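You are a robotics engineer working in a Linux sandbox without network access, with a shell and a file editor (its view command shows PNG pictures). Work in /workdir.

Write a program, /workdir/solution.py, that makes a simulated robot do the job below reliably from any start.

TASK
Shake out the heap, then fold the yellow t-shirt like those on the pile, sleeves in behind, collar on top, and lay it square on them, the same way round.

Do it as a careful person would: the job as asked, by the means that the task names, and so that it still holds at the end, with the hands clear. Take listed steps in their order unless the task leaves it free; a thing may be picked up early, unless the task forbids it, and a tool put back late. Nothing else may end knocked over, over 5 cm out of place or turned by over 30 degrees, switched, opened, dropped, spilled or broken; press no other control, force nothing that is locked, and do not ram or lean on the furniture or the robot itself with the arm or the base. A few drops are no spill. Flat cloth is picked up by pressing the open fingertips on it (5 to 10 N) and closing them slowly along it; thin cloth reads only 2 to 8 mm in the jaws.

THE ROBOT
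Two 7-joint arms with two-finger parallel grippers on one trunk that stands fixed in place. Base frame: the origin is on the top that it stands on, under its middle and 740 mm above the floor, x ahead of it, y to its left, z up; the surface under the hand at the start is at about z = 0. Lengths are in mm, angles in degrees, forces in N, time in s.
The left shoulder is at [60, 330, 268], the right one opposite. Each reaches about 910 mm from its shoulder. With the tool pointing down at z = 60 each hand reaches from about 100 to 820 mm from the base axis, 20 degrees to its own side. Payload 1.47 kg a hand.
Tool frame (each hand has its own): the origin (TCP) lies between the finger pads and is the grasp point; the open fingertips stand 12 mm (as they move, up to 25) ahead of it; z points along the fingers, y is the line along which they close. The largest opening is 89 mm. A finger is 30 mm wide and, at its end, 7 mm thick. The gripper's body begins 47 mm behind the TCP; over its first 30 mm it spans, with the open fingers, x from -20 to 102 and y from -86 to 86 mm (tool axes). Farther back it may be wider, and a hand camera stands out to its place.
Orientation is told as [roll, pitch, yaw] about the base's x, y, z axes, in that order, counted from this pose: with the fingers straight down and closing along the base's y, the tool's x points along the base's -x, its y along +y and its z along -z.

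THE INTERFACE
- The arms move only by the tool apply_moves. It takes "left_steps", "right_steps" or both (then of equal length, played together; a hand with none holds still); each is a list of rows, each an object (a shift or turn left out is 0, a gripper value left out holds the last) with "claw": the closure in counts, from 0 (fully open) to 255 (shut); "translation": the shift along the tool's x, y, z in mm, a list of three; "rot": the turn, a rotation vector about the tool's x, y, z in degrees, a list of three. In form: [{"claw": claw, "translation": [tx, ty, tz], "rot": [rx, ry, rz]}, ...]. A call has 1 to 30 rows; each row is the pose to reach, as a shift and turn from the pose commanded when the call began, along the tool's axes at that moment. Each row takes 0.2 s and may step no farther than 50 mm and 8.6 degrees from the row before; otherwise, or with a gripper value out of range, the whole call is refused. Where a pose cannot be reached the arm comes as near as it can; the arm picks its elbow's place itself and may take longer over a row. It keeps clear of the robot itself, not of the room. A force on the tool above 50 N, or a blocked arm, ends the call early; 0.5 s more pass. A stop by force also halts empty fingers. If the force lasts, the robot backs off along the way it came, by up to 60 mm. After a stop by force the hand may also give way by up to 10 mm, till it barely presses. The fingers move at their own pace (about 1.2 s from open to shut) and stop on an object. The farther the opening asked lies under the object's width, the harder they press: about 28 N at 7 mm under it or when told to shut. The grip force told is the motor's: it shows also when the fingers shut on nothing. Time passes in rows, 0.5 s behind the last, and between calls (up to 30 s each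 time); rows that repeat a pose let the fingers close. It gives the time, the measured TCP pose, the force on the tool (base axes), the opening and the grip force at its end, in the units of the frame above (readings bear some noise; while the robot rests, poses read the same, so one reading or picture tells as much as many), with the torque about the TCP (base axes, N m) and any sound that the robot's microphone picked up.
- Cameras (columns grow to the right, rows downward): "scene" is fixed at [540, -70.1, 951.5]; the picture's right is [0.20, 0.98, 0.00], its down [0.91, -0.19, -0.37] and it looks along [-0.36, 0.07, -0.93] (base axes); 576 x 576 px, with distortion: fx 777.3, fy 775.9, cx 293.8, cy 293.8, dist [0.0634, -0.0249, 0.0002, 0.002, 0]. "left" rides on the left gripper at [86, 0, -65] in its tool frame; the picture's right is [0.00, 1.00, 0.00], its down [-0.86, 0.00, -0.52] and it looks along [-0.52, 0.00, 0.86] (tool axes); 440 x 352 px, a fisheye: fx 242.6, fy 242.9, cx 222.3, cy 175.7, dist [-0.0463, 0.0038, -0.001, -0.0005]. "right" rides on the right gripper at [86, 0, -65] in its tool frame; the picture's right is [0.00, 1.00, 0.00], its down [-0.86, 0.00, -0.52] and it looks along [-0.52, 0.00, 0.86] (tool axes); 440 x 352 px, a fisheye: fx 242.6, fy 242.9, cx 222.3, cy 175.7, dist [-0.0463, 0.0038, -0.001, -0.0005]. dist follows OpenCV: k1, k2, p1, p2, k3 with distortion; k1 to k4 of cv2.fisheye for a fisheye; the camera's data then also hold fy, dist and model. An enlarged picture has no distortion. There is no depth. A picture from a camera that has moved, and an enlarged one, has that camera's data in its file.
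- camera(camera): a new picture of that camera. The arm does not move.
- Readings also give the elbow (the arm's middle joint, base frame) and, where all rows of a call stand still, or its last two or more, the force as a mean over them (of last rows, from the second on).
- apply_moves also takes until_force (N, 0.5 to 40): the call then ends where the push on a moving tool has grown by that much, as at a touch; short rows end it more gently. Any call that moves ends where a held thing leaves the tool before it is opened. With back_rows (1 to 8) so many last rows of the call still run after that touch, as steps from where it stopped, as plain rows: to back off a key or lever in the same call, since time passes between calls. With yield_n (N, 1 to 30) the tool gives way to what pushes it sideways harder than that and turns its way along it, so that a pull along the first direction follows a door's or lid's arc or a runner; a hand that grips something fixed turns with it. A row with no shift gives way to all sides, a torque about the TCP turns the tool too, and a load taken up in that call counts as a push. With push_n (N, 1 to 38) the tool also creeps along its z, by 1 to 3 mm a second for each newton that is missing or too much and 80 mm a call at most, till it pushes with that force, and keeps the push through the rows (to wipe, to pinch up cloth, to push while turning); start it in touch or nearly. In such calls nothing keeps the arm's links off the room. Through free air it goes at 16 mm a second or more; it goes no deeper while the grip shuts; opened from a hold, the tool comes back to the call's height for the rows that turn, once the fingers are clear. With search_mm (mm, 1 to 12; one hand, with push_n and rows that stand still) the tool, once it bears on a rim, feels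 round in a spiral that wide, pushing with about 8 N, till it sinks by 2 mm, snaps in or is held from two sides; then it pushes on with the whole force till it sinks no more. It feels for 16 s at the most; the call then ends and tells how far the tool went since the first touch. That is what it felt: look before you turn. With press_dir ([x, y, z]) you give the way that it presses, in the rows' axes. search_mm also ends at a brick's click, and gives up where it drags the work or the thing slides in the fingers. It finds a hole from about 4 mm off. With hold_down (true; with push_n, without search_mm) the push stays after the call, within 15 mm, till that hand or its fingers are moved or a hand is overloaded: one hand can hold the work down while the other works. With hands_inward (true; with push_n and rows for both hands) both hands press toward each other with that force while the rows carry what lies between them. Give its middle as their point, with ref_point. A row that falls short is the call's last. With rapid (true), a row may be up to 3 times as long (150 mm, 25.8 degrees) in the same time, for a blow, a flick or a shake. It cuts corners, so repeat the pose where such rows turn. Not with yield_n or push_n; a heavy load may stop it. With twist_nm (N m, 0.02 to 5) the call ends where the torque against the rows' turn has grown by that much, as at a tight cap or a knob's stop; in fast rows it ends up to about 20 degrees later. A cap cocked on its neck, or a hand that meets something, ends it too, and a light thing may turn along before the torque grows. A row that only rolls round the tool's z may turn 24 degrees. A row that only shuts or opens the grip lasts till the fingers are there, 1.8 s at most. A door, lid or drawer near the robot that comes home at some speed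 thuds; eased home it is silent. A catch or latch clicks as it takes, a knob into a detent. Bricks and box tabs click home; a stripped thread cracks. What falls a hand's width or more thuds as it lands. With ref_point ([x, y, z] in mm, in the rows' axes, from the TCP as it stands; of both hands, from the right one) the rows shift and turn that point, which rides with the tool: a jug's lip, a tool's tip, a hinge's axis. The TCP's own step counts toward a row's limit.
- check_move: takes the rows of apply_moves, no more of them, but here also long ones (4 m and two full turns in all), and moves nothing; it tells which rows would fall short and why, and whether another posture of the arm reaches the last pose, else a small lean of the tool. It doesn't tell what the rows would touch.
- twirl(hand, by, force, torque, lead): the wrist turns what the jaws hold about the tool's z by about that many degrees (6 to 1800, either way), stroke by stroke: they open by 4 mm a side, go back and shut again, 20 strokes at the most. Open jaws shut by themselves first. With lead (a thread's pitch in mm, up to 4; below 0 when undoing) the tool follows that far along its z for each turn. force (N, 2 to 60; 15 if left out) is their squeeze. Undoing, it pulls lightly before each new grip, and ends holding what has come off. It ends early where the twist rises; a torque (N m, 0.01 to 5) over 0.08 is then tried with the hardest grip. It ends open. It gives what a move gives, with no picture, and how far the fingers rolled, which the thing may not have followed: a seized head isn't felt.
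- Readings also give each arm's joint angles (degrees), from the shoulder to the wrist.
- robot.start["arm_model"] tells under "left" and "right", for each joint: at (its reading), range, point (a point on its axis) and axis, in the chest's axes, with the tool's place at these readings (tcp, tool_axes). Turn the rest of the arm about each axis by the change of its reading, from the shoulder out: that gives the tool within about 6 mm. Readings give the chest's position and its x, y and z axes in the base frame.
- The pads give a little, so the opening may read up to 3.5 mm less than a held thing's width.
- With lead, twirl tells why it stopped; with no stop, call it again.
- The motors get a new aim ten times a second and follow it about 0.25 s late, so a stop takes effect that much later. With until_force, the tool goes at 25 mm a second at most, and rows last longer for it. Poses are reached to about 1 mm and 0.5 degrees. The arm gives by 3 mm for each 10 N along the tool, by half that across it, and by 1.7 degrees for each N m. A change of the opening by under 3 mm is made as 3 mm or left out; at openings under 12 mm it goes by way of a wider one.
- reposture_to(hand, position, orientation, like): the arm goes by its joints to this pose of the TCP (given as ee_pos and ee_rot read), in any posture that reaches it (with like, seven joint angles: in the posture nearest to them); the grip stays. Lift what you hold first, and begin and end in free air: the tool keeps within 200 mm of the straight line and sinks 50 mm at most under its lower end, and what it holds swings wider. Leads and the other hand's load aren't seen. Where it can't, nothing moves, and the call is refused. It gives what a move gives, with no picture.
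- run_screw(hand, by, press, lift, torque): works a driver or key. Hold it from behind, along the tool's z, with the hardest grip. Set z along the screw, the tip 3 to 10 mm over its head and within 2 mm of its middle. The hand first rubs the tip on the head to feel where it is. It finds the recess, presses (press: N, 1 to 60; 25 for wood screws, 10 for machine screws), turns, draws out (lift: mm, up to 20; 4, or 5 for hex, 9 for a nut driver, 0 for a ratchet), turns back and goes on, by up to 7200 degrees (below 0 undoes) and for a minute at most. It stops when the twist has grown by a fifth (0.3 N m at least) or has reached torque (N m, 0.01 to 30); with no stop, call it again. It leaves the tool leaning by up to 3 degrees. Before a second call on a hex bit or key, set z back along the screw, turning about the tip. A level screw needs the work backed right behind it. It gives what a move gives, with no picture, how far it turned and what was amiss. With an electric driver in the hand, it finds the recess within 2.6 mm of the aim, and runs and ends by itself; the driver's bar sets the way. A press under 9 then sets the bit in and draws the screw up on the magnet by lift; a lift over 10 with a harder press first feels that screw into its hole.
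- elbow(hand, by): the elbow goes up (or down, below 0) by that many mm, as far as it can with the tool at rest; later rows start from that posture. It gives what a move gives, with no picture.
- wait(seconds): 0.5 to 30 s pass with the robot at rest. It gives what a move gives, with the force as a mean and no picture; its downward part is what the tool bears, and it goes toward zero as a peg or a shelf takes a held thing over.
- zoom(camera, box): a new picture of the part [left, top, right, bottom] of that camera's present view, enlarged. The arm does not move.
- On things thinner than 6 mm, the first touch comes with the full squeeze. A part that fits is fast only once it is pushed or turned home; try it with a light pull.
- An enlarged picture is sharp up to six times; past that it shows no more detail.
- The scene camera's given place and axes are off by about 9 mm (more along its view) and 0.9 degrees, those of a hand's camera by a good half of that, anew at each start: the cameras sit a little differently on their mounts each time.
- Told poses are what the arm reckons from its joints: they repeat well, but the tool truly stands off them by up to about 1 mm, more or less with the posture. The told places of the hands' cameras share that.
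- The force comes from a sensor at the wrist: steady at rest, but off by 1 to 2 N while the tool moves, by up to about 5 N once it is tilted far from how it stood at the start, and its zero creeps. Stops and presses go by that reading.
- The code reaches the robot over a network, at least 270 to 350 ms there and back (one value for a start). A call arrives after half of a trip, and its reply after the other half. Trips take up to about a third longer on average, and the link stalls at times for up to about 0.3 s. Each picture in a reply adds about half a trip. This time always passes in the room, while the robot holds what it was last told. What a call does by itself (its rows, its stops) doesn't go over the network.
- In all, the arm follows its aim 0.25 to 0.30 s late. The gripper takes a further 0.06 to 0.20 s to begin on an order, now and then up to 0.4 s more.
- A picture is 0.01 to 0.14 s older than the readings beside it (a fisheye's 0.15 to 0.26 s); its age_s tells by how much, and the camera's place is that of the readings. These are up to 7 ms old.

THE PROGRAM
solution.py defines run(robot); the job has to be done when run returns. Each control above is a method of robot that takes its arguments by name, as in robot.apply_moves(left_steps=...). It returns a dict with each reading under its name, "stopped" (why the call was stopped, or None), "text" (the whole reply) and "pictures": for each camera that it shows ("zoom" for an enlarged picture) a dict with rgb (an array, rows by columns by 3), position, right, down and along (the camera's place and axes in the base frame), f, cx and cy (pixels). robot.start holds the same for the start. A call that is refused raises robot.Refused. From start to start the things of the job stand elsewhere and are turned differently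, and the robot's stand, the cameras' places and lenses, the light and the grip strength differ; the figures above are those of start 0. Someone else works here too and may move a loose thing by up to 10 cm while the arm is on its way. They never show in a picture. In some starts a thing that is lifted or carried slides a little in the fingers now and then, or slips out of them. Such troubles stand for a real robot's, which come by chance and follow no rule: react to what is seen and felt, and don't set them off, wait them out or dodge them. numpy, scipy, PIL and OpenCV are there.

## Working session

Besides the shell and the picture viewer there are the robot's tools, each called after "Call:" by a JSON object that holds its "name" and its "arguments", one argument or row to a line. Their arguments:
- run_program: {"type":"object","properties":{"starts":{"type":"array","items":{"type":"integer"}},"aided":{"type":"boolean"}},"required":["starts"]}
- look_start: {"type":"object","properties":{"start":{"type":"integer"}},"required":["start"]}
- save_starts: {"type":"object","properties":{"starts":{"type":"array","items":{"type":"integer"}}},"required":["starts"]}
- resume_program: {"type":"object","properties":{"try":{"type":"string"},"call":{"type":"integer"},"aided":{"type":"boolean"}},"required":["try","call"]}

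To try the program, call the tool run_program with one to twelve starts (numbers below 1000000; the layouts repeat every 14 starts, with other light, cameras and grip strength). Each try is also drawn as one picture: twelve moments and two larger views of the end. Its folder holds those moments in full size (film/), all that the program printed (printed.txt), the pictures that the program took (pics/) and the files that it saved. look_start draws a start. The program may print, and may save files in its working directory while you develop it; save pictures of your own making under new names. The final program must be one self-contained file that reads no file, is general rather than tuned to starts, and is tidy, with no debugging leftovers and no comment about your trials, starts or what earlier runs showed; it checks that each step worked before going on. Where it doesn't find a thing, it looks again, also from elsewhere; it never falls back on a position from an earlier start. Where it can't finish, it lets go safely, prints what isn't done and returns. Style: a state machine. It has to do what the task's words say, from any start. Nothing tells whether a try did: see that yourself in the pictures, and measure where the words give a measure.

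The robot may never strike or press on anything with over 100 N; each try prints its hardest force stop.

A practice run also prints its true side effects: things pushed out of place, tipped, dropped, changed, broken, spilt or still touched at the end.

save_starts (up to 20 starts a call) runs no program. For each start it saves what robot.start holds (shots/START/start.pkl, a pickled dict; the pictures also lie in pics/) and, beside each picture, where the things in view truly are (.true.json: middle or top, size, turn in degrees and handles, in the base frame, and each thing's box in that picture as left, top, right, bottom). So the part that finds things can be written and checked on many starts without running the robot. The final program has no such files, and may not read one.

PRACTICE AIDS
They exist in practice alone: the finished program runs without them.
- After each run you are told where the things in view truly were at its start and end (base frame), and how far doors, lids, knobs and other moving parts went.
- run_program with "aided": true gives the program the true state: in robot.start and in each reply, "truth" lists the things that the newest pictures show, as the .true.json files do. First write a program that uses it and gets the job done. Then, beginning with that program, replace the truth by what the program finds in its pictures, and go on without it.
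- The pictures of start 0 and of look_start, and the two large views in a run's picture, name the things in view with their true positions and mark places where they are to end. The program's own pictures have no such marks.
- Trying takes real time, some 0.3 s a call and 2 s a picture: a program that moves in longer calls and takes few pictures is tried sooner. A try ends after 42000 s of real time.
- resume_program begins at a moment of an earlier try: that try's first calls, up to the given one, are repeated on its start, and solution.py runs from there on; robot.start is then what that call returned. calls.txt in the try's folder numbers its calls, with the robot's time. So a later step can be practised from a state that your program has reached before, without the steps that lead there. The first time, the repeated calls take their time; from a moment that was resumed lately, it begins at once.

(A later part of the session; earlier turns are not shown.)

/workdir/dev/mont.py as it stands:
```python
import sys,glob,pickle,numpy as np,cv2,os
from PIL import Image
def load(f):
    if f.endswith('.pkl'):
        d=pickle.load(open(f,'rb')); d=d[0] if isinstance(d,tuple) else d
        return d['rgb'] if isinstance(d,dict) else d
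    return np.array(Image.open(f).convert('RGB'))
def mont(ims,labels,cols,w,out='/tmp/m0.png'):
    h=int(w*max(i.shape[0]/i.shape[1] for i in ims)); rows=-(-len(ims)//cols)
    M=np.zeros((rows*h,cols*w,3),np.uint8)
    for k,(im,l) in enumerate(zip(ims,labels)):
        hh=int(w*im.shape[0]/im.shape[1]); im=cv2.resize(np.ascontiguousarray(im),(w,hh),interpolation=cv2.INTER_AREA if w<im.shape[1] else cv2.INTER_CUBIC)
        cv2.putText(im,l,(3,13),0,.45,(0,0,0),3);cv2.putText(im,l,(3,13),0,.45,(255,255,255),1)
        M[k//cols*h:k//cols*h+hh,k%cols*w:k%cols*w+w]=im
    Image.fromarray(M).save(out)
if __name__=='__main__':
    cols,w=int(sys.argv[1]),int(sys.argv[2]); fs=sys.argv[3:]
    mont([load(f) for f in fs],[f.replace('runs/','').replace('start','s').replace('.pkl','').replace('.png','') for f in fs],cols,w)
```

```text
truly, at the start (base frame, mm): yellow t-shirt middle [359.0, -59.0, 30.0], its own corners (two of the hem, then the upper outer ends) [[440.0, -55.0, 2.0], [361.0, -28.0, 4.0], [345.0, 27.0, 1.0], [439.0, -127.0, 1.0]], the middle of its top edge [257.0, -65.0, 9.0], 18% lying open; folded red t-shirt middle [281.0, -333.0, 31.0], turned 89.0 degrees; folded grey t-shirt middle [284.0, -336.0, 10.0], turned 87.0 degrees; black thumb nut middle [372.0, -477.0, 7.0], turned 0.0 degrees; black thumb nut middle [432.0, -477.0, 7.0], turned 0.0 degrees
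truly, at the end (base frame, mm): yellow t-shirt middle [268.0, -26.0, 7.0], its own corners (two of the hem, then the upper outer ends) [[493.0, -169.0, 2.0], [498.0, 105.0, 2.0], [254.0, 166.0, 17.0], [218.0, -154.0, 16.0]], the middle of its top edge [161.0, 4.0, 18.0], 74% lying open; folded red t-shirt middle [281.0, -333.0, 31.0], turned 89.0 degrees; folded grey t-shirt middle [284.0, -336.0, 10.0], turned 87.0 degrees; black thumb nut middle [372.0, -477.0, 7.0], turned 0.0 degrees; black thumb nut middle [432.0, -477.0, 7.0], turned 0.0 degrees
  35.6  -0.3   0.8 270.2] [84.8, -48.4, -37.3, 180.9, -37.5, 48.6, 175.5] []
  off right 33.4 0.3 [ 105.  -162.1    8.    -0.2   -0.4  269.7] [ 129.7 -164.3   30.3   -0.    -0.5  269.9] [103.0, -65.1, -59.9, 181.1, -60.2, 65.1, 14.1] []
[1564s t=63.2] laid l: [149, 162, 36, 0, 1, 270] F[-0.5, -2.1, 0.2] o4.3 r: [130, -164, 30, 0, 0, 270] F[0.2, 2.7, 0.0] o2.6
  off left 78.0 0.9 [105.  159.4 100.    0.3   0.2 270.1] [147.4 161.2  34.5  -0.3   0.9 270.1] [85.1, -48.0, -37.0, 181.0, -37.3, 48.1, 175.9] []
  off right 79.4 0.2 [ 105.  -162.1  100.    -0.2   -0.4  269.7] [ 117.6 -163.4   21.6   -0.    -0.5  269.8] [115.8, -88.0, -77.7, 180.2, -77.4, 88.4, 26.2] []
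[1614s t=67.3] look l1 l: [289, 9, 440, 15, 0, 180] F[-0.1, 0.6, 0.0] o88.4 r: [401, -330, 329, 0, 0, 180] F[0.0, 0.1, -0.1] o39.9
     truth [[127, -152, 27], [155, 157, 13], [483, 180, 16], [474, -219, 1]] neck [518, 12, -46] open 0.83
     area 148230.0
[1792s t=78.7] pinched l: [502, 94, 2, 0, 0, 272] F[0.5, -0.1, 4.7] o3.6 r: [500, -102, 1, 0, 0, 91] F[4.4, 0.3, 6.2] o3.6
[1865s t=82.0] up l: [440, 99, 480, 0, 0, 270] F[0.2, 0.1, -0.4] o2.0 r: [441, -101, 478, -1, 0, 90] F[0.2, 0.0, -0.5] o3.6
  off left 186.3 0.5 [440. 300. 480.   0.   0. 270.] [439.  113.7 480.3   0.1  -0.2 269.6] [140.7, -11.9, -96.6, 66.1, -12.7, 111.8, 128.8] []
  off right 184.5 0.8 [ 440. -300.  480.    0.    0.   90.] [ 441.1 -115.5  478.1   -0.4    0.6   90.3] [141.7, -23.8, -82.5, 65.1, -25.6, 115.5, 137.9] []
  stopped stopped in row 4 (right hand): the force on the tool changed by as much as was asked; the commanded pose now lies on the row's line, as far along as the tool got
[1900s t=84.0] taut l: [439, 114, 480, 0, 0, 270] F[-0.2, -2.7, -0.1] o2.0 r: [441, -116, 478, 0, 1, 90] F[0.0, 2.9, -0.4] o3.3
     truth [[408, -140, 86], [402, 96, 87], [438, 151, 323], [489, -161, 372]] neck [471, 12, 437] open 0.14
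[1966s t=87.9] shaken l: [440, 109, 480, 0, 0, 270] F[-0.1, -1.4, -0.4] o2.3 r: [440, -111, 480, 0, 0, 90] F[0.3, 1.6, -0.4] o3.3
     truth [[492, -133, 89], [498, 102, 79], [438, 133, 322], [488, -156, 375]] neck [472, 13, 434] open 0.18
[2081s t=94.5] laid l: [105, 110, 9, 0, 0, 270] F[0.1, -1.4, 0.4] o2.3 r: [108, -113, 8, 0, 0, 90] F[1.1, 1.5, 4.0] o3.6
[2114s t=98.4] look l2 l: [291, 11, 439, 15, 0, 180] F[-0.4, 0.4, 0.1] o88.8 r: [400, -333, 332, 0, 0, 180] F[-0.1, -0.1, 0.3] o40.3
     truth [[493, -169, 2], [498, 105, 2], [254, 166, 17], [218, -154, 16]] neck [161, 4, 18] open 0.74
     area 133084.125

start 18: the program ran to its end; ended at 53 s after 28 calls; force stops 1, the hardest at 68 N; side effects: none; picture: runs/008_start18/film.png
truly, at the start (base frame, mm): yellow t-shirt middle [360.0, -55.0, 30.0], its own corners (two of the hem, then the upper outer ends) [[441.0, -52.0, 2.0], [363.0, -24.0, 4.0], [348.0, 31.0, 1.0], [439.0, -125.0, 1.0]], the middle of its top edge [258.0, -59.0, 9.0], 18% lying open; black thumb nut middle [432.0, -477.0, 7.0], turned 0.0 degrees; black thumb nut middle [372.0, -477.0, 7.0], turned 0.0 degrees; folded red t-shirt middle [285.0, -330.0, 31.0], turned 96.0 degrees; folded grey t-shirt middle [284.0, -338.0, 10.0], turned 94.0 degrees; new element middle [446.0, -630.0, 19.0], turned 90.0 degrees; burnt element middle [402.0, -630.0, 19.0], turned 90.0 degrees; strip rest middle [402.0, -630.0, 8.0], turned 90.0 degrees; jaw cover middle [358.0, -630.0, 21.0], turned 90.0 degrees; spare sealer middle [267.0, -630.0, 56.0], turned 90.0 degrees
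truly, at the end (base frame, mm): yellow t-shirt middle [309.0, -53.0, 23.0], its own corners (two of the hem, then the upper outer ends) [[362.0, 37.0, 2.0], [302.0, -6.0, 15.0], [258.0, 78.0, 3.0], [373.0, -105.0, 1.0]], the middle of its top edge [219.0, 38.0, 2.0], 20% lying open; folded red t-shirt middle [285.0, -330.0, 31.0], turned 96.0 degrees; folded grey t-shirt middle [284.0, -338.0, 10.0], turned 94.0 degrees; black thumb nut middle [372.0, -477.0, 7.0], turned 0.0 degrees; black thumb nut middle [432.0, -477.0, 7.0], turned 0.0 degrees
81.5, 135.7, 15.5, 45.1, 139.1] []
  off right 369.2 6.0 [440.  -45.3 480.    0.    0.   90. ] [353.3 -92.2 124.2  -0.9  -0.5  95.9] [37.2, -10.5, 1.8, 142.0, 0.6, 49.6, 122.6] []
[691s t=45.4] up l: [313, -15, 108, 1, -2, 277] F[-6.0, 10.7, 7.9] o8.7 r: [353, -92, 124, -1, 0, 96] F[5.8, -11.0, -8.9] o12.1
  off left 230.5 1.1 [312.7 221.3 108.3   0.9  -1.6 277.1] [311.   -9.2 110.8   0.9  -0.6 276.6] [-26.8, -12.6, 79.5, 135.7, 16.6, 46.9, 137.7] []
  off right 236.4 1.3 [ 353.3 -328.2  124.2   -0.9   -0.5   95.9] [351.9 -91.9 127.2  -0.1  -1.1  96.8] [37.2, -11.2, 2.5, 142.1, -0.4, 49.9, 123.1] []
  stopped stopped in row 2 (right hand): the force on the tool changed by as much as was asked; the commanded pose now lies on the row's line, as far along as the tool got
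[760s t=46.9] taut l: [311, -9, 111, 1, -1, 277] F[0.5, 0.2, 0.9] o8.7 r: [352, -92, 127, 0, -1, 97] F[-0.7, -0.4, -1.2] o12.1
     truth [[427, -24, 2], [347, -22, 34], [297, 54, 53], [431, -129, 1]] neck [264, -2, 49] open 0.17
  off left 214.6 2.3 [311.  -15.2 480.    0.9  -0.6 276.6] [308.  -14.  265.4   2.8  -1.4 275.5] [-13.4, -27.3, 57.1, 120.0, 22.9, 73.8, 130.6] []
  off right 201.7 2.5 [311.  -85.9 480.   -0.1  -1.1  96.8] [339.2 -93.5 280.4  -1.9  -0.4  95.3] [36.9, -20.5, 2.3, 124.3, 1.7, 77.8, 123.4] []
[820s t=48.1] shaken l: [308, -14, 265, 3, -1, 276] F[-13.1, 6.3, 2.8] o8.7 r: [339, -93, 280, -2, 0, 95] F[12.9, -6.4, -4.1] o12.1
     truth [[393, -20, 116], [343, -22, 188], [293, 49, 206], [341, -100, 1]] neck [255, 8, 212] open 0.12
  off left 340.9 1.3 [105.  -15.2   8.    0.9  -0.6 276.6] [321.2 -12.  271.6   1.3  -1.8 277. ] [-15.7, -24.3, 57.8, 117.4, 21.7, 75.0, 131.6] []
  off right 389.7 0.5 [105.  -85.9   8.   -0.1  -1.1  96.8] [363.7 -88.8 299.4  -0.4  -0.8  96.9] [36.1, -17.0, 2.2, 118.3, 0.3, 79.5, 121.2] []
[869s t=49.2] laid l: [321, -12, 272, 1, -2, 277] F[0.7, 4.9, 3.4] o8.7 r: [364, -89, 299, 0, -1, 97] F[-0.2, -5.1, -4.7] o12.1
  off left 128.4 1.0 [105.  -15.2 100.    0.9  -0.6 276.6] [221.1  -9.  154.5   0.3   0.2 276.6] [-3.7, -33.7, 62.7, 138.7, 33.2, 62.7, 134.3] []
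  off right 196.2 0.2 [105.  -85.9 100.   -0.1  -1.1  96.8] [273.9 -86.8 199.8   0.   -1.2  96.6] [40.7, -28.0, 7.6, 143.5, 3.0, 65.2, 129.6] []
[940s t=52.7] look l2 l: [290, 9, 441, 15, 0, 180] F[0.6, -0.3, -0.4] o88.7 r: [399, -329, 330, 0, 0, 180] F[-0.3, 0.1, 0.5] o40.0
     truth [[362, 37, 2], [302, -6, 15], [258, 78, 3], [373, -105, 1]] neck [219, 38, 2] open 0.2
     area 33267.375

start 24: the program ran to its end; ended at 118 s after 34 calls; force stops 0; side effects: none; picture: runs/008_start24/film.png
truly, at the start (base frame, mm): yellow t-shirt middle [344.0, -24.0, 30.0], its own corners (two of the hem, then the upper outer ends) [[425.0, -24.0, 2.0], [348.0, 7.0, 4.0], [335.0, 62.0, 1.0], [420.0, -97.0, 1.0]], the middle of its top edge [242.0, -25.0, 9.0], 18% lying open; black thumb nut middle [432.0, -477.0, 7.0], turned 0.0 degrees; black thumb nut middle [372.0, -477.0, 7.0], turned 0.0 degrees; folded red t-shirt middle [296.0, -334.0, 31.0], turned 89.0 degrees; new element middle [446.0, -630.0, 19.0], turned 90.0 degrees; folded grey t-shirt middle [298.0, -336.0, 10.0], turned 86.0 degrees; burnt element middle [402.0, -630.0, 19.0], turned 90.0 degrees; jaw cover middle [358.0, -630.0, 21.0], turned 90.0 degrees; strip rest middle [402.0, -630.0, 8.0], turned 90.0 degrees; spare sealer middle [267.0, -630.0, 56.0], turned 90.0 degrees
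truly, at the end (base frame, mm): yellow t-shirt middle [243.0, -31.0, 8.0], its own corners (two of the hem, then the upper outer ends) [[468.0, 134.0, 5.0], [467.0, -169.0, 2.0], [202.0, -224.0, 8.0], [214.0, 162.0, 2.0]], the middle of its top edge [179.0, -25.0, 20.0], 72% lying open; folded red t-shirt middle [296.0, -334.0, 31.0], turned 89.0 degrees; folded grey t-shirt middle [298.0, -336.0, 10.0], turned 86.0 degrees; black thumb nut middle [372.0, -477.0, 7.0], turned 0.0 degrees; black thumb nut middle [432.0, -477.0, 7.0], turned 0.0 degrees; jaw cover middle [358.0, -630.0, 21.0], turned 90.0 degrees; burnt element middle [402.0, -630.0, 19.0], turned 90.0 degrees
.3] [110.7, -106.3, -80.2, 181.2, -79.7, 105.9, 22.3] []
  off right 65.5 0.4 [ 105.  -173.2    8.    -0.1    0.3   90. ] [ 163.6 -175.9   37.    -0.2   -0.1   90. ] [84.5, -56.7, -47.7, 181.2, -48.0, 56.0, 175.5] []
[2000s t=83.8] laid l: [128, 176, 31, 0, 0, 90] F[0.5, -3.1, -0.6] o4.5 r: [164, -176, 37, 0, 0, 90] F[-0.5, 2.6, 0.0] o4.5
  off left 74.1 0.6 [105.  173.7 100.    0.2  -0.2  89.9] [126.7 176.7  29.2  -0.1   0.2  90.2] [112.6, -115.7, -84.3, 181.1, -83.7, 115.7, 24.1] []
  off right 85.9 0.9 [ 105.  -173.2  100.    -0.1    0.3   90. ] [ 162.5 -175.8   36.3   -0.6   -0.4   90. ] [85.1, -56.0, -47.8, 181.0, -47.7, 55.9, 175.6] []
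[2037s t=87.7] look l1 l: [289, 9, 441, 15, 0, 180] F[-0.1, -0.7, -0.3] o88.5 r: [399, -330, 330, 0, 0, 180] F[-0.3, 0.0, 0.2] o40.2
     truth [[112, 181, 17], [166, -146, 9], [442, -212, 20], [482, 251, 7]] neck [510, -11, -64] open 0.83
     area 145062.0
[2207s t=100.3] pinched l: [498, 118, 3, 0, 0, 265] F[1.8, -0.6, 3.4] o3.1 r: [477, -110, 3, 0, 0, 86] F[-0.4, -0.2, 3.0] o3.5
[2257s t=103.7] up l: [439, 114, 481, 0, 0, 270] F[-0.1, -0.7, -1.1] o2.4 r: [439, -116, 481, 0, 0, 90] F[-0.1, 0.0, -0.4] o3.1
  off left 168.8 0.5 [440. 300. 480.   0.   0. 270.] [438.2 131.2 481.    0.2  -0.3 269.6] [139.6, -30.8, -71.4, 66.7, -33.8, 119.0, 142.4] []
  off right 167.2 0.5 [ 440. -300.  480.    0.    0.   90.] [ 437.8 -132.8  481.5    0.2    0.4   90.3] [138.3, -29.6, -72.1, 66.9, -32.3, 118.3, 141.4] []
  stopped stopped in row 4 (left hand): the force on the tool changed by as much as was asked; the commanded pose now lies on the row's line, as far along as the tool got
[2280s t=105.7] taut l: [438, 131, 481, 0, 0, 270] F[0.1, -3.9, -0.5] o2.4 r: [438, -133, 482, 0, 0, 90] F[-0.1, 3.5, 0.0] o3.1
     truth [[372, 89, 113], [412, -122, 119], [468, -194, 377], [452, 169, 362]] neck [472, -29, 419] open 0.15
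[2309s t=108.4] shaken l: [439, 126, 480, 0, 0, 270] F[-0.2, -2.2, -0.4] o2.4 r: [439, -128, 479, 0, 0, 90] F[-0.2, 1.5, -0.3] o3.5
     truth [[428, 122, 101], [423, -143, 111], [481, -189, 373], [445, 158, 358]] neck [474, -27, 408] open 0.13
[2361s t=113.5] laid l: [106, 127, 9, 0, 0, 270] F[0.3, -2.3, 0.7] o2.4 r: [107, -128, 9, 0, 0, 90] F[0.6, 1.7, 2.5] o3.5
[2377s t=117.2] look l2 l: [292, 10, 439, 14, 0, 180] F[0.1, -1.2, -0.2] o88.9 r: [399, -332, 331, 0, 0, 180] F[0.4, -0.3, 0.1] o40.2
     truth [[468, 134, 5], [467, -169, 2], [202, -224, 8], [214, 162, 2]] neck [179, -25, 20] open 0.72
     area 128599.875

start 31: the program ran to its end; ended at 132 s after 41 calls; force stops 1, the hardest at 50 N; side effects: none; picture: runs/008_start31/film.png
truly, at the start (base frame, mm): yellow t-shirt middle [359.0, -59.0, 30.0], its own corners (two of the hem, then the upper outer ends) [[440.0, -55.0, 2.0], [361.0, -28.0, 4.0], [345.0, 27.0, 1.0], [439.0, -127.0, 1.0]], the middle of its top edge [257.0, -65.0, 9.0], 18% lying open; folded red t-shirt middle [281.0, -333.0, 31.0], turned 89.0 degrees; folded grey t-shirt middle [284.0, -336.0, 10.0], turned 87.0 degrees; black thumb nut middle [372.0, -477.0, 7.0], turned 0.0 degrees; black thumb nut middle [432.0, -477.0, 7.0], turned 0.0 degrees
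truly, at the end (base frame, mm): yellow t-shirt middle [274.0, -12.0, 6.0], its own corners (two of the hem, then the upper outer ends) [[517.0, 142.0, -16.0], [528.0, -123.0, -2.0], [218.0, -148.0, 6.0], [160.0, 222.0, 13.0]], the middle of its top edge [70.0, -37.0, 2.0], 78% lying open; folded red t-shirt middle [282.0, -332.0, 31.0], turned 89.0 degrees; folded grey t-shirt middle [284.0, -336.0, 10.0], turned 86.0 degrees; black thumb nut middle [372.0, -477.0, 7.0], turned 0.0 degrees; black thumb nut middle [432.0, -477.0, 7.0], turned 0.0 degrees; jaw cover middle [358.0, -630.0, 21.0], turned 90.0 degrees
n something outside); the commanded pose is now the measured one
[1887s t=96.3] laid l: [216, 292, 50, 1, -1, 270] F[0.0, -0.5, 0.1] o49.9 r: [214, -294, 47, 0, 0, 270] F[-0.2, 0.2, -0.2] o53.6
  off left 121.5 1.3 [105. 294. 100.   0.   0. 270.] [215.6 291.8  49.7   0.7  -1.1 270.2] [57.3, -113.6, -73.3, 182.0, -72.6, 111.7, 149.5] []
  off right 120.0 1.2 [ 105. -294.  100.    0.    0.  270.] [ 212.1 -295.9   45.9   -0.6   -0.8  270.7] [60.4, -113.1, -74.0, 181.2, -73.4, 113.7, -29.0] []
  stopped stopped in row 2 (right hand): the arm was blocked (upper arm on something outside); the commanded pose is now the measured one
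[1891s t=100.4] look l1 l: [291, 10, 440, 15, 0, 180] F[0.3, -0.3, 0.5] o88.7 r: [399, -330, 329, 0, 0, 180] F[-0.5, 0.5, -0.3] o40.9
     truth [[464, 70, 2], [361, -242, 2], [152, -209, 1], [111, 195, 12]] neck [69, -64, 2] open 0.68
     area 123977.25
[2104s t=113.1] pinched l: [92, 66, 2, 0, 0, 86] F[-0.5, -0.9, 6.3] o2.8 r: [114, -133, 5, 0, 1, 266] F[2.4, 0.0, 15.4] o4.0
[2166s t=117.0] up l: [437, 101, 481, 1, 0, 87] F[-11.7, 2.2, -2.7] o2.8 r: [444, -105, 481, -1, 1, 267] F[11.3, -2.4, 2.4] o4.0
  off left 198.5 4.0 [440. 300. 480.   0.   0.  90.] [437.5 101.5 481.2   1.8  -0.2  86.4] [163.8, -51.2, -51.0, 61.3, -65.0, 136.1, -24.0] []
  off right 194.1 3.1 [ 440. -300.  480.    0.    0.  270.] [ 444.1 -106.   481.7   -1.2    1.2  267.4] [152.0, -32.8, -77.4, 59.4, -36.6, 121.8, -32.3] []
  stopped stopped in row 1 (left hand): the force on the tool changed by as much as was asked (hand on the other arm); the commanded pose now lies on the row's line, as far along as the tool got
[2186s t=118.3] taut l: [437, 102, 481, 2, 0, 86] F[0.1, -1.0, -0.1] o2.8 r: [444, -106, 482, -1, 1, 267] F[-0.4, 1.2, -0.8] o4.0
     truth [[468, 112, 60], [436, -78, 67], [409, -172, 350], [367, 133, 396]] neck [418, -39, 490] open 0.13
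[2224s t=121.1] shaken l: [434, 95, 482, 2, 0, 86] F[-4.4, 0.8, -0.4] o2.8 r: [437, -100, 480, -2, 2, 266] F[4.3, -1.1, -0.3] o4.0
     truth [[432, 108, 57], [425, -85, 60], [429, -182, 343], [465, 142, 391]] neck [408, -37, 469] open 0.14
[2283s t=126.2] laid l: [101, 93, 10, 2, 0, 86] F[-4.7, -1.5, 0.0] o2.8 r: [106, -97, 9, -2, 1, 266] F[4.4, 1.7, 0.5] o4.0
[2302s t=130.9] look l2 l: [289, 8, 441, 15, 0, 181] F[0.3, -0.4, 0.2] o88.7 r: [399, -329, 329, 0, 0, 180] F[-0.4, 0.6, -0.1] o40.9
     truth [[517, 142, -16], [528, -123, -2], [218, -148, 6], [160, 222, 13]] neck [70, -37, 2] open 0.78
     area 144839.25

start 32: the program ran to its end; ended at 87 s after 34 calls; force stops 0; side effects: none; picture: runs/008_start32/film.png
truly, at the start (base frame, mm): yellow t-shirt middle [360.0, -55.0, 30.0], its own corners (two of the hem, then the upper outer ends) [[441.0, -52.0, 2.0], [363.0, -24.0, 4.0], [348.0, 31.0, 1.0], [439.0, -125.0, 1.0]], the middle of its top edge [258.0, -59.0, 9.0], 18% lying open; black thumb nut middle [432.0, -477.0, 7.0], turned 0.0 degrees; black thumb nut middle [372.0, -477.0, 7.0], turned 0.0 degrees; folded red t-shirt middle [285.0, -330.0, 31.0], turned 96.0 degrees; folded grey t-shirt middle [284.0, -338.0, 10.0], turned 94.0 degrees; new element middle [446.0, -630.0, 19.0], turned 90.0 degrees; burnt element middle [402.0, -630.0, 19.0], turned 90.0 degrees; jaw cover middle [358.0, -630.0, 21.0], turned 90.0 degrees; strip rest middle [402.0, -630.0, 8.0], turned 90.0 degrees; spare sealer middle [267.0, -630.0, 56.0], turned 90.0 degrees
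truly, at the end (base frame, mm): yellow t-shirt middle [173.0, 35.0, 11.0], its own corners (two of the hem, then the upper outer ends) [[138.0, -186.0, 13.0], [119.0, -193.0, 13.0], [308.0, 139.0, 7.0], [351.0, 135.0, 1.0]], the middle of its top edge [88.0, 182.0, 9.0], 40% lying open; folded red t-shirt middle [285.0, -330.0, 31.0], turned 96.0 degrees; folded grey t-shirt middle [284.0, -338.0, 10.0], turned 94.0 degrees; black thumb nut middle [372.0, -477.0, 7.0], turned 0.0 degrees; black thumb nut middle [432.0, -477.0, 7.0], turned 0.0 degrees
[59.9, -43.5, -12.3, 177.1, -12.6, 45.4, 65.7] []
  off right 423.2 85.4 [440.  -10.8 480.    0.    0.  270. ] [249.6  85.6 114.5  -0.5  -0.  184.6] [104.1, 5.6, -39.3, 127.3, 5.2, 48.8, 56.8] []
[1234s t=78.8] up l: [198, 161, 64, 1, 0, 186] F[-5.4, 1.7, 2.6] o50.0 r: [250, 86, 115, 0, 0, 185] F[5.8, -2.1, -2.2] o50.0
  off left 138.1 0.2 [198.2 300.   63.6   1.   -0.4 185.9] [198.3 161.9  63.8   1.1  -0.2 186. ] [59.7, -43.5, -12.1, 177.1, -12.6, 45.7, 65.7] []
  off right 137.7 0.1 [249.6 -53.5 114.5  -0.5  -0.  184.6] [248.9  84.2 115.5  -0.6  -0.  184.5] [103.8, 5.2, -39.1, 127.5, 5.0, 48.9, 57.1] []
  stopped stopped in row 2 (left hand): the force on the tool changed by as much as was asked; the commanded pose now lies on the row's line, as far along as the tool got
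[1235s t=80.1] taut l: [198, 162, 64, 1, 0, 186] F[-3.1, -0.2, 1.7] o50.0 r: [249, 84, 116, -1, 0, 184] F[3.2, 0.2, -1.3] o50.0
     truth [[138, -186, 13], [119, -193, 13], [308, 139, 7], [351, 135, 1]] neck [88, 182, 9] open 0.4
  off left 403.7 0.8 [198.3 155.9 480.    1.1  -0.2 186. ] [198.5 162.   76.3   1.7  -0.5 185.6] [59.7, -47.2, -11.3, 176.5, -12.3, 49.2, 65.4] []
  off right 345.3 0.3 [198.3  90.2 480.   -0.6  -0.  184.5] [246.3  82.7 138.1  -0.4  -0.2 184.4] [104.1, 2.0, -38.8, 126.3, 2.0, 52.5, 59.7] []
[1236s t=81.2] shaken l: [199, 162, 76, 2, -1, 186] F[-7.2, 1.2, 4.0] o50.0 r: [246, 83, 138, 0, 0, 184] F[7.3, -1.5, -3.9] o50.0
     truth [[138, -186, 13], [119, -193, 13], [308, 139, 7], [351, 135, 1]] neck [88, 182, 9] open 0.4
  off left 123.6 1.0 [105.  155.9   8.    1.1  -0.2 186. ] [204.5 162.3  81.    0.1  -0.1 186. ] [59.4, -44.9, -12.9, 174.2, -11.8, 50.5, 63.7] []
  off right 229.3 0.9 [105.   90.2   8.   -0.6  -0.  184.5] [270.8  85.7 166.3  -0.    0.1 185.2] [102.1, 2.0, -39.4, 121.5, 1.5, 56.9, 56.7] []
[1239s t=82.4] laid l: [205, 162, 81, 0, 0, 186] F[0.1, -0.2, 0.4] o50.0 r: [271, 86, 166, 0, 0, 185] F[-0.1, 0.1, 0.3] o50.0
  off left 76.1 1.0 [105.  155.9 100.    1.1  -0.2 186. ] [165.3 159.9  53.7   0.2   0.1 186. ] [63.6, -46.7, -8.1, 180.4, -8.4, 46.2, 70.0] []
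  off right 129.5 1.0 [105.   90.2 100.   -0.6  -0.  184.5] [230.9  86.8 129.9   0.1   0.1 185.2] [103.8, 1.9, -36.3, 127.9, 1.4, 50.4, 61.4] []
[1243s t=86.2] look l2 l: [289, 11, 441, 15, 0, 180] F[0.0, -0.3, 0.3] o88.7 r: [401, -329, 331, 0, 0, 180] F[0.0, 0.0, -0.1] o40.0
     truth [[138, -186, 13], [119, -193, 13], [308, 139, 7], [351, 135, 1]] neck [88, 182, 9] open 0.4
     area 70092.0

start 38: the program ran to its end; ended at 117 s after 41 calls; force stops 2, the hardest at 89 N; side effects: none; picture: runs/008_start38/film.png
truly, at the start (base frame, mm): yellow t-shirt middle [344.0, -24.0, 30.0], its own corners (two of the hem, then the upper outer ends) [[425.0, -24.0, 2.0], [348.0, 7.0, 4.0], [335.0, 62.0, 1.0], [420.0, -97.0, 1.0]], the middle of its top edge [242.0, -25.0, 9.0], 18% lying open; folded red t-shirt middle [296.0, -334.0, 31.0], turned 89.0 degrees; folded grey t-shirt middle [298.0, -336.0, 10.0], turned 86.0 degrees; black thumb nut middle [372.0, -477.0, 7.0], turned 0.0 degrees; black thumb nut middle [432.0, -477.0, 7.0], turned 0.0 degrees
truly, at the end (base frame, mm): yellow t-shirt middle [212.0, 5.0, 9.0], its own corners (two of the hem, then the upper outer ends) [[227.0, -217.0, 2.0], [180.0, -238.0, 10.0], [348.0, 96.0, 8.0], [402.0, 114.0, 1.0]], the middle of its top edge [133.0, 213.0, 2.0], 49% lying open; folded red t-shirt middle [296.0, -334.0, 31.0], turned 89.0 degrees; folded grey t-shirt middle [298.0, -336.0, 10.0], turned 86.0 degrees; black thumb nut middle [372.0, -477.0, 7.0], turned 0.0 degrees; black thumb nut middle [432.0, -477.0, 7.0], turned 0.0 degrees; jaw cover middle [358.0, -630.0, 21.0], turned 90.0 degrees
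d pose is now the measured one
  off left 146.2 5.6 [268.1 163.5  -0.1   0.    0.  189.1] [271.2 139.7 144.1   4.2  -3.4 187.4] [97.1, -60.8, -50.0, 158.6, -47.4, 71.6, 88.7] []
  off right 187.3 4.8 [241.1 154.5  -0.1   0.    0.  189.1] [286.2  17.5 119.4  -2.   -2.3 185.3] [152.8, -58.5, -80.8, 128.0, -57.1, 79.6, 94.2] []
[1878s t=94.0] pinched l: [271, 140, 144, 4, -3, 187] F[-10.1, 22.8, 23.0] o54.4 r: [286, 17, 119, -2, -2, 185] F[9.7, -23.4, -23.0] o48.8
  off left 396.0 83.1 [440.   14.2 480.    0.    0.  270. ] [272.  138.4 143.6   4.5  -4.9 187.1] [96.1, -62.0, -50.1, 159.5, -48.2, 70.6, 88.3] []
  off right 392.7 85.0 [440.  -14.2 480.    0.    0.  270. ] [285.7  17.5 120.2  -2.1  -2.3 185. ] [152.8, -58.5, -80.7, 127.9, -56.9, 79.6, 94.5] []
  stopped stopped in row 2 (left hand): the arm was blocked (hand on the other arm); the commanded pose is now the measured one
[1880s t=95.1] up l: [272, 138, 144, 5, -5, 187] F[0.2, -0.3, 0.3] o54.0 r: [286, 18, 120, -2, -2, 185] F[0.4, 0.1, 0.1] o50.8
[1885s t=102.5] taut l: [271, 301, 147, 4, -4, 187] F[0.1, -0.4, 0.0] o54.0 r: [286, -144, 121, -2, -2, 185] F[0.2, 0.1, -0.1] o50.8
     truth [[227, -217, 2], [180, -238, 10], [348, 96, 8], [402, 114, 1]] neck [133, 213, 2] open 0.49
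[1888s t=106.1] shaken l: [271, 289, 482, 4, -4, 187] F[-0.1, -0.4, 0.0] o54.0 r: [271, -137, 481, -2, -3, 185] F[0.0, 0.0, -0.1] o50.8
     truth [[227, -217, 2], [180, -238, 10], [348, 96, 8], [402, 114, 1]] neck [133, 213, 2] open 0.49
  off left 142.3 0.9 [105.  294.    8.    4.5  -4.9 187.1] [238.1 296.3  58.1   4.2  -4.  187.3] [53.4, -115.8, -73.9, 181.0, -74.6, 109.8, 61.3] []
  off right 110.5 0.4 [ 105.  -138.1    8.    -2.1   -2.3  185. ] [ 208.2 -139.1   47.5   -1.8   -2.6  185.1] [116.4, -67.8, -72.8, 164.4, -65.3, 75.3, 95.1] []
[1892s t=112.0] laid l: [238, 296, 58, 4, -4, 187] F[0.1, -0.4, 0.2] o54.0 r: [208, -139, 48, -2, -3, 185] F[0.3, 0.0, -0.1] o50.8
  off left 138.8 1.1 [105.  294.  100.    4.5  -4.9 187.1] [237.1 296.1  57.5   4.1  -3.9 187.3] [52.9, -115.8, -74.0, 181.3, -74.6, 109.8, 61.1] []
  off right 98.6 0.4 [ 105.  -138.1  100.    -2.1   -2.3  185. ] [ 182.2 -138.7   38.6   -1.9   -2.6  185.1] [117.7, -67.8, -73.1, 167.6, -66.2, 73.9, 99.3] []
[1899s t=116.3] look l2 l: [292, 11, 440, 15, 0, 180] F[0.1, -0.3, 0.3] o88.4 r: [400, -330, 329, 0, 0, 180] F[0.2, 0.1, -0.1] o40.9
     truth [[227, -217, 2], [180, -238, 10], [348, 96, 8], [402, 114, 1]] neck [133, 213, 2] open 0.49
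     area 90163.125

start 6: the program ran to its end; ended at 79 s after 28 calls; force stops 2, the hardest at 76 N; side effects: none; picture: runs/008_start6/film.png
truly, at the start (base frame, mm): yellow t-shirt middle [313.0, -166.0, 30.0], its own corners (two of the hem, then the upper outer ends) [[394.0, -167.0, 2.0], [317.0, -135.0, 4.0], [304.0, -80.0, 1.0], [389.0, -239.0, 1.0]], the middle of its top edge [211.0, -166.0, 9.0], 18% lying open; folded red t-shirt middle [264.0, -434.0, 31.0], turned 86.0 degrees; folded grey t-shirt middle [266.0, -433.0, 10.0], turned 83.0 degrees; black thumb nut middle [372.0, -577.0, 7.0], turned 0.0 degrees; black thumb nut middle [432.0, -577.0, 7.0], turned 0.0 degrees
truly, at the end (base frame, mm): yellow t-shirt middle [133.0, 6.0, 16.0], its own corners (two of the hem, then the upper outer ends) [[99.0, 133.0, 6.0], [192.0, 135.0, 5.0], [277.0, 130.0, 13.0], [229.0, -109.0, 7.0]], the middle of its top edge [132.0, -41.0, 19.0], 31% lying open; folded red t-shirt middle [264.0, -434.0, 31.0], turned 86.0 degrees; folded grey t-shirt middle [266.0, -433.0, 10.0], turned 83.0 degrees; black thumb nut middle [372.0, -577.0, 7.0], turned 0.0 degrees; black thumb nut middle [432.0, -577.0, 7.0], turned 0.0 degrees
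479.3  -4.3  -2.4 101.2] [447.4  64.  479.5  -3.2  -1.4  99.7] [68.8, 22.4, -61.1, 48.7, 25.1, 120.7, -58.4] []
  off right 238.2 0.9 [ 405.3 -269.3  478.7    5.2   -1.7   96.6] [401.6 -31.1 478.1   4.3  -1.6  96.8] [157.8, -18.9, -90.5, 65.0, -25.5, 112.4, 140.1] []
  stopped stopped in row 2 (left hand): the force on the tool changed by as much as was asked (hand on the other arm); the commanded pose now lies on the row's line, as far along as the tool got
[1812s t=70.3] taut l: [447, 64, 480, -3, -1, 100] F[3.0, 0.3, 1.6] o50.0 r: [402, -31, 478, 4, -2, 97] F[-2.9, -0.6, -2.3] o50.0
     truth [[116, 133, 8], [208, 134, 5], [297, 119, 13], [231, -108, 7]] neck [136, -42, 22] open 0.31
  off left 13.9 5.4 [447.4  58.  480.   -3.2  -1.4  99.7] [454.7  69.8 480.8  -5.2  -3.6 104.2] [62.2, 24.6, -60.1, 44.8, 30.5, 123.6, -55.4] []
  off right 16.8 2.8 [447.4 -25.1 480.    4.3  -1.6  96.8] [432.1 -18.2 481.    6.5  -1.   98.5] [170.5, -28.6, -89.5, 56.9, -40.1, 116.7, 141.8] []
[1813s t=71.3] shaken l: [455, 70, 481, -5, -4, 104] F[32.9, 6.2, 10.4] o50.0 r: [432, -18, 481, 7, -1, 99] F[-33.5, -5.8, -10.5] o47.5
     truth [[116, 133, 8], [208, 134, 5], [297, 119, 13], [231, -108, 7]] neck [136, -42, 22] open 0.31
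  off left 594.6 3.5 [105.   58.    8.   -3.2  -1.4  99.7] [482.7  60.  467.1  -4.   -4.2 101.7] [56.2, 28.6, -57.3, 40.9, 33.8, 122.1, -58.3] []
  off right 577.0 1.0 [105.  -25.1   8.    4.3  -1.6  96.8] [451.2 -25.4 469.6   5.   -1.   96.5] [171.7, -32.8, -87.8, 55.1, -44.4, 118.3, 143.4] []
[1814s t=72.4] laid l: [483, 60, 467, -4, -4, 102] F[21.7, 6.3, 17.7] o50.0 r: [451, -25, 470, 5, -1, 96] F[-22.4, -6.3, -17.7] o48.1
  off left 33.0 1.2 [105.   58.  100.   -3.2  -1.4  99.7] [127.5  82.2  99.3  -4.   -1.7 100.6] [100.0, -41.2, -32.1, 166.4, -21.0, 51.6, 8.6] []
  off right 10.6 3.3 [105.  -25.1 100.    4.3  -1.6  96.8] [ 95.3 -29.4 100.8   4.8  -3.7  99.2] [92.1, -21.1, -5.5, 155.4, -9.3, 49.5, 174.1] []
  off left 43.2 6.6 [290.  10. 440.  15.   0. 180.] [254.8  -9.3 424.   17.4   2.4 174.6] [84.4, -18.0, -9.2, 101.1, -20.4, 94.3, 68.1] []
  off right 22.4 4.3 [ 400. -330.  330.    0.    0.  180.] [ 400.  -349.8  319.6   -1.8    2.7  177.2] [91.7, -68.0, -48.2, 116.4, -45.1, 112.1, 49.4] []
[1869s t=78.4] look l2 l: [255, -9, 424, 17, 2, 175] F[-0.3, 0.5, -0.4] o88.7 r: [400, -350, 320, -2, 3, 177] F[0.2, 0.0, 0.2] o40.9
     truth [[99, 133, 6], [192, 135, 5], [277, 130, 13], [229, -109, 7]] neck [132, -41, 19] open 0.31
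     area 55138.5

start 9: the program ran to its end; ended at 111 s after 34 calls; force stops 0; side effects: none; picture: runs/008_start9/film.png
truly, at the start (base frame, mm): yellow t-shirt middle [305.0, -163.0, 30.0], its own corners (two of the hem, then the upper outer ends) [[384.0, -176.0, 2.0], [313.0, -133.0, 4.0], [308.0, -76.0, 1.0], [369.0, -246.0, 1.0]], the middle of its top edge [204.0, -148.0, 9.0], 18% lying open; black thumb nut middle [372.0, -577.0, 7.0], turned 0.0 degrees; folded red t-shirt middle [279.0, -434.0, 31.0], turned 91.0 degrees; black thumb nut middle [432.0, -577.0, 7.0], turned 0.0 degrees; folded grey t-shirt middle [282.0, -438.0, 10.0], turned 89.0 degrees; jaw cover middle [358.0, -730.0, 21.0], turned 90.0 degrees; spare sealer middle [267.0, -730.0, 56.0], turned 90.0 degrees; burnt element middle [402.0, -730.0, 19.0], turned 90.0 degrees; new element middle [446.0, -730.0, 19.0], turned 90.0 degrees; strip rest middle [402.0, -730.0, 8.0], turned 90.0 degrees; spare sealer arm middle [267.0, -931.0, 245.0], turned to 115.0 degrees (shut 0.0, open 115.0); scrap tray middle [157.0, -710.0, 13.0], turned 90.0 degrees
truly, at the end (base frame, mm): yellow t-shirt middle [313.0, 122.0, 12.0], its own corners (two of the hem, then the upper outer ends) [[463.0, 195.0, 12.0], [546.0, 119.0, -46.0], [473.0, 59.0, 19.0], [158.0, 204.0, 1.0]], the middle of its top edge [228.0, 137.0, 15.0], 36% lying open; folded red t-shirt middle [283.0, -430.0, 31.0], turned 92.0 degrees; folded grey t-shirt middle [284.0, -437.0, 10.0], turned 89.0 degrees; black thumb nut middle [372.0, -577.0, 7.0], turned 0.0 degrees; black thumb nut middle [432.0, -577.0, 7.0], turned 0.0 degrees
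truly, parts that move: spare sealer arm turns from 0 (shut) to 115 (open) degrees: 115 at the start, 115 to 115 on the way, 115 at the end
  0.7   90.4] [ 160.7 -173.5   35.9   -0.5   -0.1   90.1] [84.7, -55.4, -46.8, 181.3, -46.9, 54.6, 175.4] []
[1794s t=79.2] look l1 l: [290, 9, 439, 15, 0, 180] F[-0.3, 0.6, 0.0] o88.8 r: [400, -328, 330, 0, 0, 180] F[-0.1, 0.1, -0.2] o40.7
     truth [[131, 154, 11], [172, -177, 6], [503, -203, 24], [455, 256, 9]] neck [506, 1, -63] open 0.83
     area 145848.375
[1981s t=91.2] pinched l: [482, 127, 2, 0, 0, 272] F[0.2, -0.4, 6.1] o4.1 r: [505, -99, 2, 0, 0, 92] F[-1.1, 0.1, 6.6] o2.2
[2062s t=95.3] up l: [440, 114, 479, 0, 0, 270] F[0.0, -0.1, -0.4] o3.7 r: [441, -114, 479, 0, 0, 90] F[-0.1, 0.3, -0.4] o1.5
  off left 160.7 0.3 [440. 300. 480.   0.   0. 270.] [440.3 139.3 478.5   0.2   0.2 270. ] [138.9, -32.0, -70.0, 67.3, -35.3, 119.7, 142.9] []
  off right 160.2 0.4 [ 440. -300.  480.    0.    0.   90.] [ 441.  -139.8  478.6   -0.3   -0.3   90.1] [138.5, -30.2, -72.4, 66.7, -33.1, 119.2, 141.1] []
  stopped stopped in row 4 (right hand): the held thing left the tool; the commanded pose is now the measured one
[2094s t=97.1] taut l: [440, 139, 479, 0, 0, 270] F[-0.1, 0.0, -0.6] o3.7 r: [441, -140, 479, 0, 0, 90] F[-0.1, 0.1, -0.2] o0.7
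     truth [[469, 246, 122], [383, 251, 27], [463, 146, 120], [468, 217, 421]] neck [447, 153, 365] open 0.13
[2135s t=99.8] shaken l: [440, 133, 480, 0, 0, 270] F[0.1, 0.1, -0.8] o3.7 r: [439, -133, 480, 0, 0, 90] F[-0.1, 0.1, -0.1] o0.0
     truth [[460, 165, 109], [420, 112, 5], [501, 31, 126], [417, 194, 408]] neck [468, 140, 364] open 0.11
  off left 11.3 0.5 [105.  133.3   8.    0.2   0.2 270. ] [113.2 131.6  15.7  -0.1   0.6 270. ] [84.7, -31.6, -16.2, 180.7, -16.5, 31.5, 175.1] []
  off right 9.1 0.1 [ 105.  -133.8    8.    -0.3   -0.3   90.1] [ 110.9 -131.3   14.4   -0.2   -0.3   90.2] [85.5, -31.6, -17.1, 181.1, -17.2, 30.9, 175.5] []
[2222s t=105.7] laid l: [113, 132, 16, 0, 1, 270] F[0.3, 0.0, 0.2] o3.7 r: [111, -131, 14, 0, 0, 90] F[-0.5, 0.1, -0.3] o0.0
  off left 85.5 0.5 [105.  133.3 100.    0.2   0.2 270. ] [109.2 131.3  14.6  -0.1   0.6 270. ] [85.4, -31.3, -15.7, 180.9, -16.0, 31.0, 175.9] []
  off right 88.3 0.4 [ 105.  -133.8  100.    -0.3   -0.3   90.1] [ 105.5 -131.9   11.7   -0.6   -0.6   90.2] [86.6, -30.7, -16.9, 181.1, -16.3, 30.2, 176.0] []
[2267s t=110.3] look l2 l: [288, 12, 441, 15, 0, 180] F[0.1, 0.7, -0.3] o88.8 r: [398, -334, 330, 0, 0, 180] F[0.3, 0.1, -0.1] o40.0
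     truth [[463, 195, 12], [546, 119, -46], [473, 59, 19], [158, 204, 1]] neck [228, 137, 15] open 0.36
     area 64964.25

start 13: the program crashed; ended at 26 s after 12 calls; force stops 0; side effects: yellow tee is still touched; picture: runs/008_start13/film.png
truly, at the start (base frame, mm): yellow t-shirt middle [329.0, -149.0, 30.0], its own corners (two of the hem, then the upper outer ends) [[399.0, -189.0, 2.0], [348.0, -125.0, 4.0], [363.0, -70.0, 1.0], [360.0, -250.0, 1.0]], the middle of its top edge [240.0, -100.0, 9.0], 18% lying open; folded red t-shirt middle [278.0, -428.0, 31.0], turned 97.0 degrees; black thumb nut middle [372.0, -577.0, 7.0], turned 0.0 degrees; black thumb nut middle [432.0, -577.0, 7.0], turned 0.0 degrees; folded grey t-shirt middle [278.0, -436.0, 10.0], turned 95.0 degrees; jaw cover middle [358.0, -730.0, 21.0], turned 90.0 degrees; spare sealer middle [267.0, -730.0, 56.0], turned 90.0 degrees; burnt element middle [402.0, -730.0, 19.0], turned 90.0 degrees; new element middle [446.0, -730.0, 19.0], turned 90.0 degrees; strip rest middle [402.0, -730.0, 8.0], turned 90.0 degrees; spare sealer arm middle [267.0, -931.0, 245.0], turned to 115.0 degrees (shut 0.0, open 115.0); scrap tray middle [157.0, -710.0, 13.0], turned 90.0 degrees
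truly, at the end (base frame, mm): yellow t-shirt middle [337.0, -65.0, 301.0], its own corners (two of the hem, then the upper outer ends) [[364.0, -75.0, 64.0], [344.0, -94.0, 86.0], [381.0, -1.0, 285.0], [278.0, -47.0, 242.0]], the middle of its top edge [332.0, -63.0, 487.0], 9% lying open; folded red t-shirt middle [278.0, -428.0, 31.0], turned 97.0 degrees; folded grey t-shirt middle [278.0, -436.0, 10.0], turned 95.0 degrees
truly, parts that move: spare sealer arm turns from 0 (shut) to 115 (open) degrees: 115 at the start, 115 to 115 on the way, 115 at the end
0, 330, 0, 0, 180] F[-0.2, 0.4, 0.1] o88.8
     truth [[363, -85, 63], [343, -103, 85], [380, -5, 284], [277, -51, 241]] neck [332, -66, 486] open 0.09
  off right 87.8 5.7 [ 300. -130.  400.   15.    0.  180.] [ 337.7 -204.9  373.9    9.3    0.2  180.2] [2.3, -41.8, 15.1, 125.0, 7.9, 86.6, 14.5] []
  off right 294.8 31.8 [ 232.2 -120.8  110.     0.     0.   149.2] [ 336.3 -204.2  372.8    9.3    0.2  179.7] [2.2, -42.0, 15.3, 125.3, 8.0, 86.6, 15.0] []
  off right 392.5 31.8 [ 232.8 -120.8   -0.1    0.     0.   149.2] [ 335.6 -203.9  369.4    9.3    0.2  179.7] [2.3, -42.3, 15.4, 126.0, 8.1, 86.2, 15.1] []
[544s t=23.4] pinched l: [333, -66, 478, 0, 1, 57] F[0.1, 0.1, -0.7] o5.2 r: [336, -204, 369, 9, 0, 180] F[0.1, 0.4, -0.1] o50.0
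  off left 259.4 0.8 [440.  170.  480.    0.    0.   57.1] [332.5 -66.1 477.7  -0.4   0.6  57. ] [52.4, 43.7, -30.2, -3.4, 32.1, 139.9, -68.0] []
  off right 155.8 9.3 [ 440.  -170.   480.     0.     0.   179.7] [ 335.6 -204.   369.4    9.3    0.2  179.7] [2.3, -42.3, 15.4, 126.0, 8.1, 86.2, 15.1] []
[574s t=24.6] up l: [333, -66, 478, 0, 1, 57] F[0.1, 0.0, -0.7] o5.2 r: [336, -204, 369, 9, 0, 180] F[0.0, 0.6, -0.3] o50.0
  off left 235.0 0.1 [332.5 172.7 477.7  -0.4   0.6  57. ] [332.9 -62.3 478.4  -0.4   0.6  57.1] [51.7, 43.9, -29.9, -4.3, 32.3, 140.5, -68.0] []
  off right 230.7 0.0 [ 335.6 -442.8  369.4    9.3    0.2  179.7] [ 336.3 -212.1  369.6    9.3    0.2  179.7] [2.2, -42.6, 14.3, 126.3, 7.6, 86.3, 14.0] []
Traceback (most recent call last):
  File "solution.py", line 183, in run
    finish(b,edge,480,400,True,4)
    ~~~~~~^^^^^^^^^^^^^^^^^^^^^^^
  File "solution.py", line 146, in finish
    b.run({**s(300-b.q['left'][1]),'step':8},until_force=force); b.say('taut'); b.tell()
    ~~~~~^^^^^^^^^^^^^^^^^^^^^^^^^^^^^^^^^^^^^^^^^^^^^^^^^^^^^^
  File "solution.py", line 70, in run
    return s.play(paths,ws,**kw)
           ~~~~~~^^^^^^^^^^^^^^^
  File "solution.py", line 44, in play
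    o=s.took(s.r.apply_moves(**a,**kw))
             ~~~~~~~~~~~~~~~^^^^^^^^^^
Refused: row 1 steps farther than a row can; nothing moved
```

```bash
cd /workdir; python3 dev/mont.py 6 320 $(ls runs/008_start{3,4,10,17,24,31,32,38,6,9}/l[012].png runs/008_start*/t*_trail.png | sort -V | grep -v -e 'start3/l2' -e 'start4/l2' -e 'start10/l2' -e 'start32/l2' -e 'start38/l2' -e 'start6/l2' -e start13 -e 'start31/l1')
```

```text
(no output)
```

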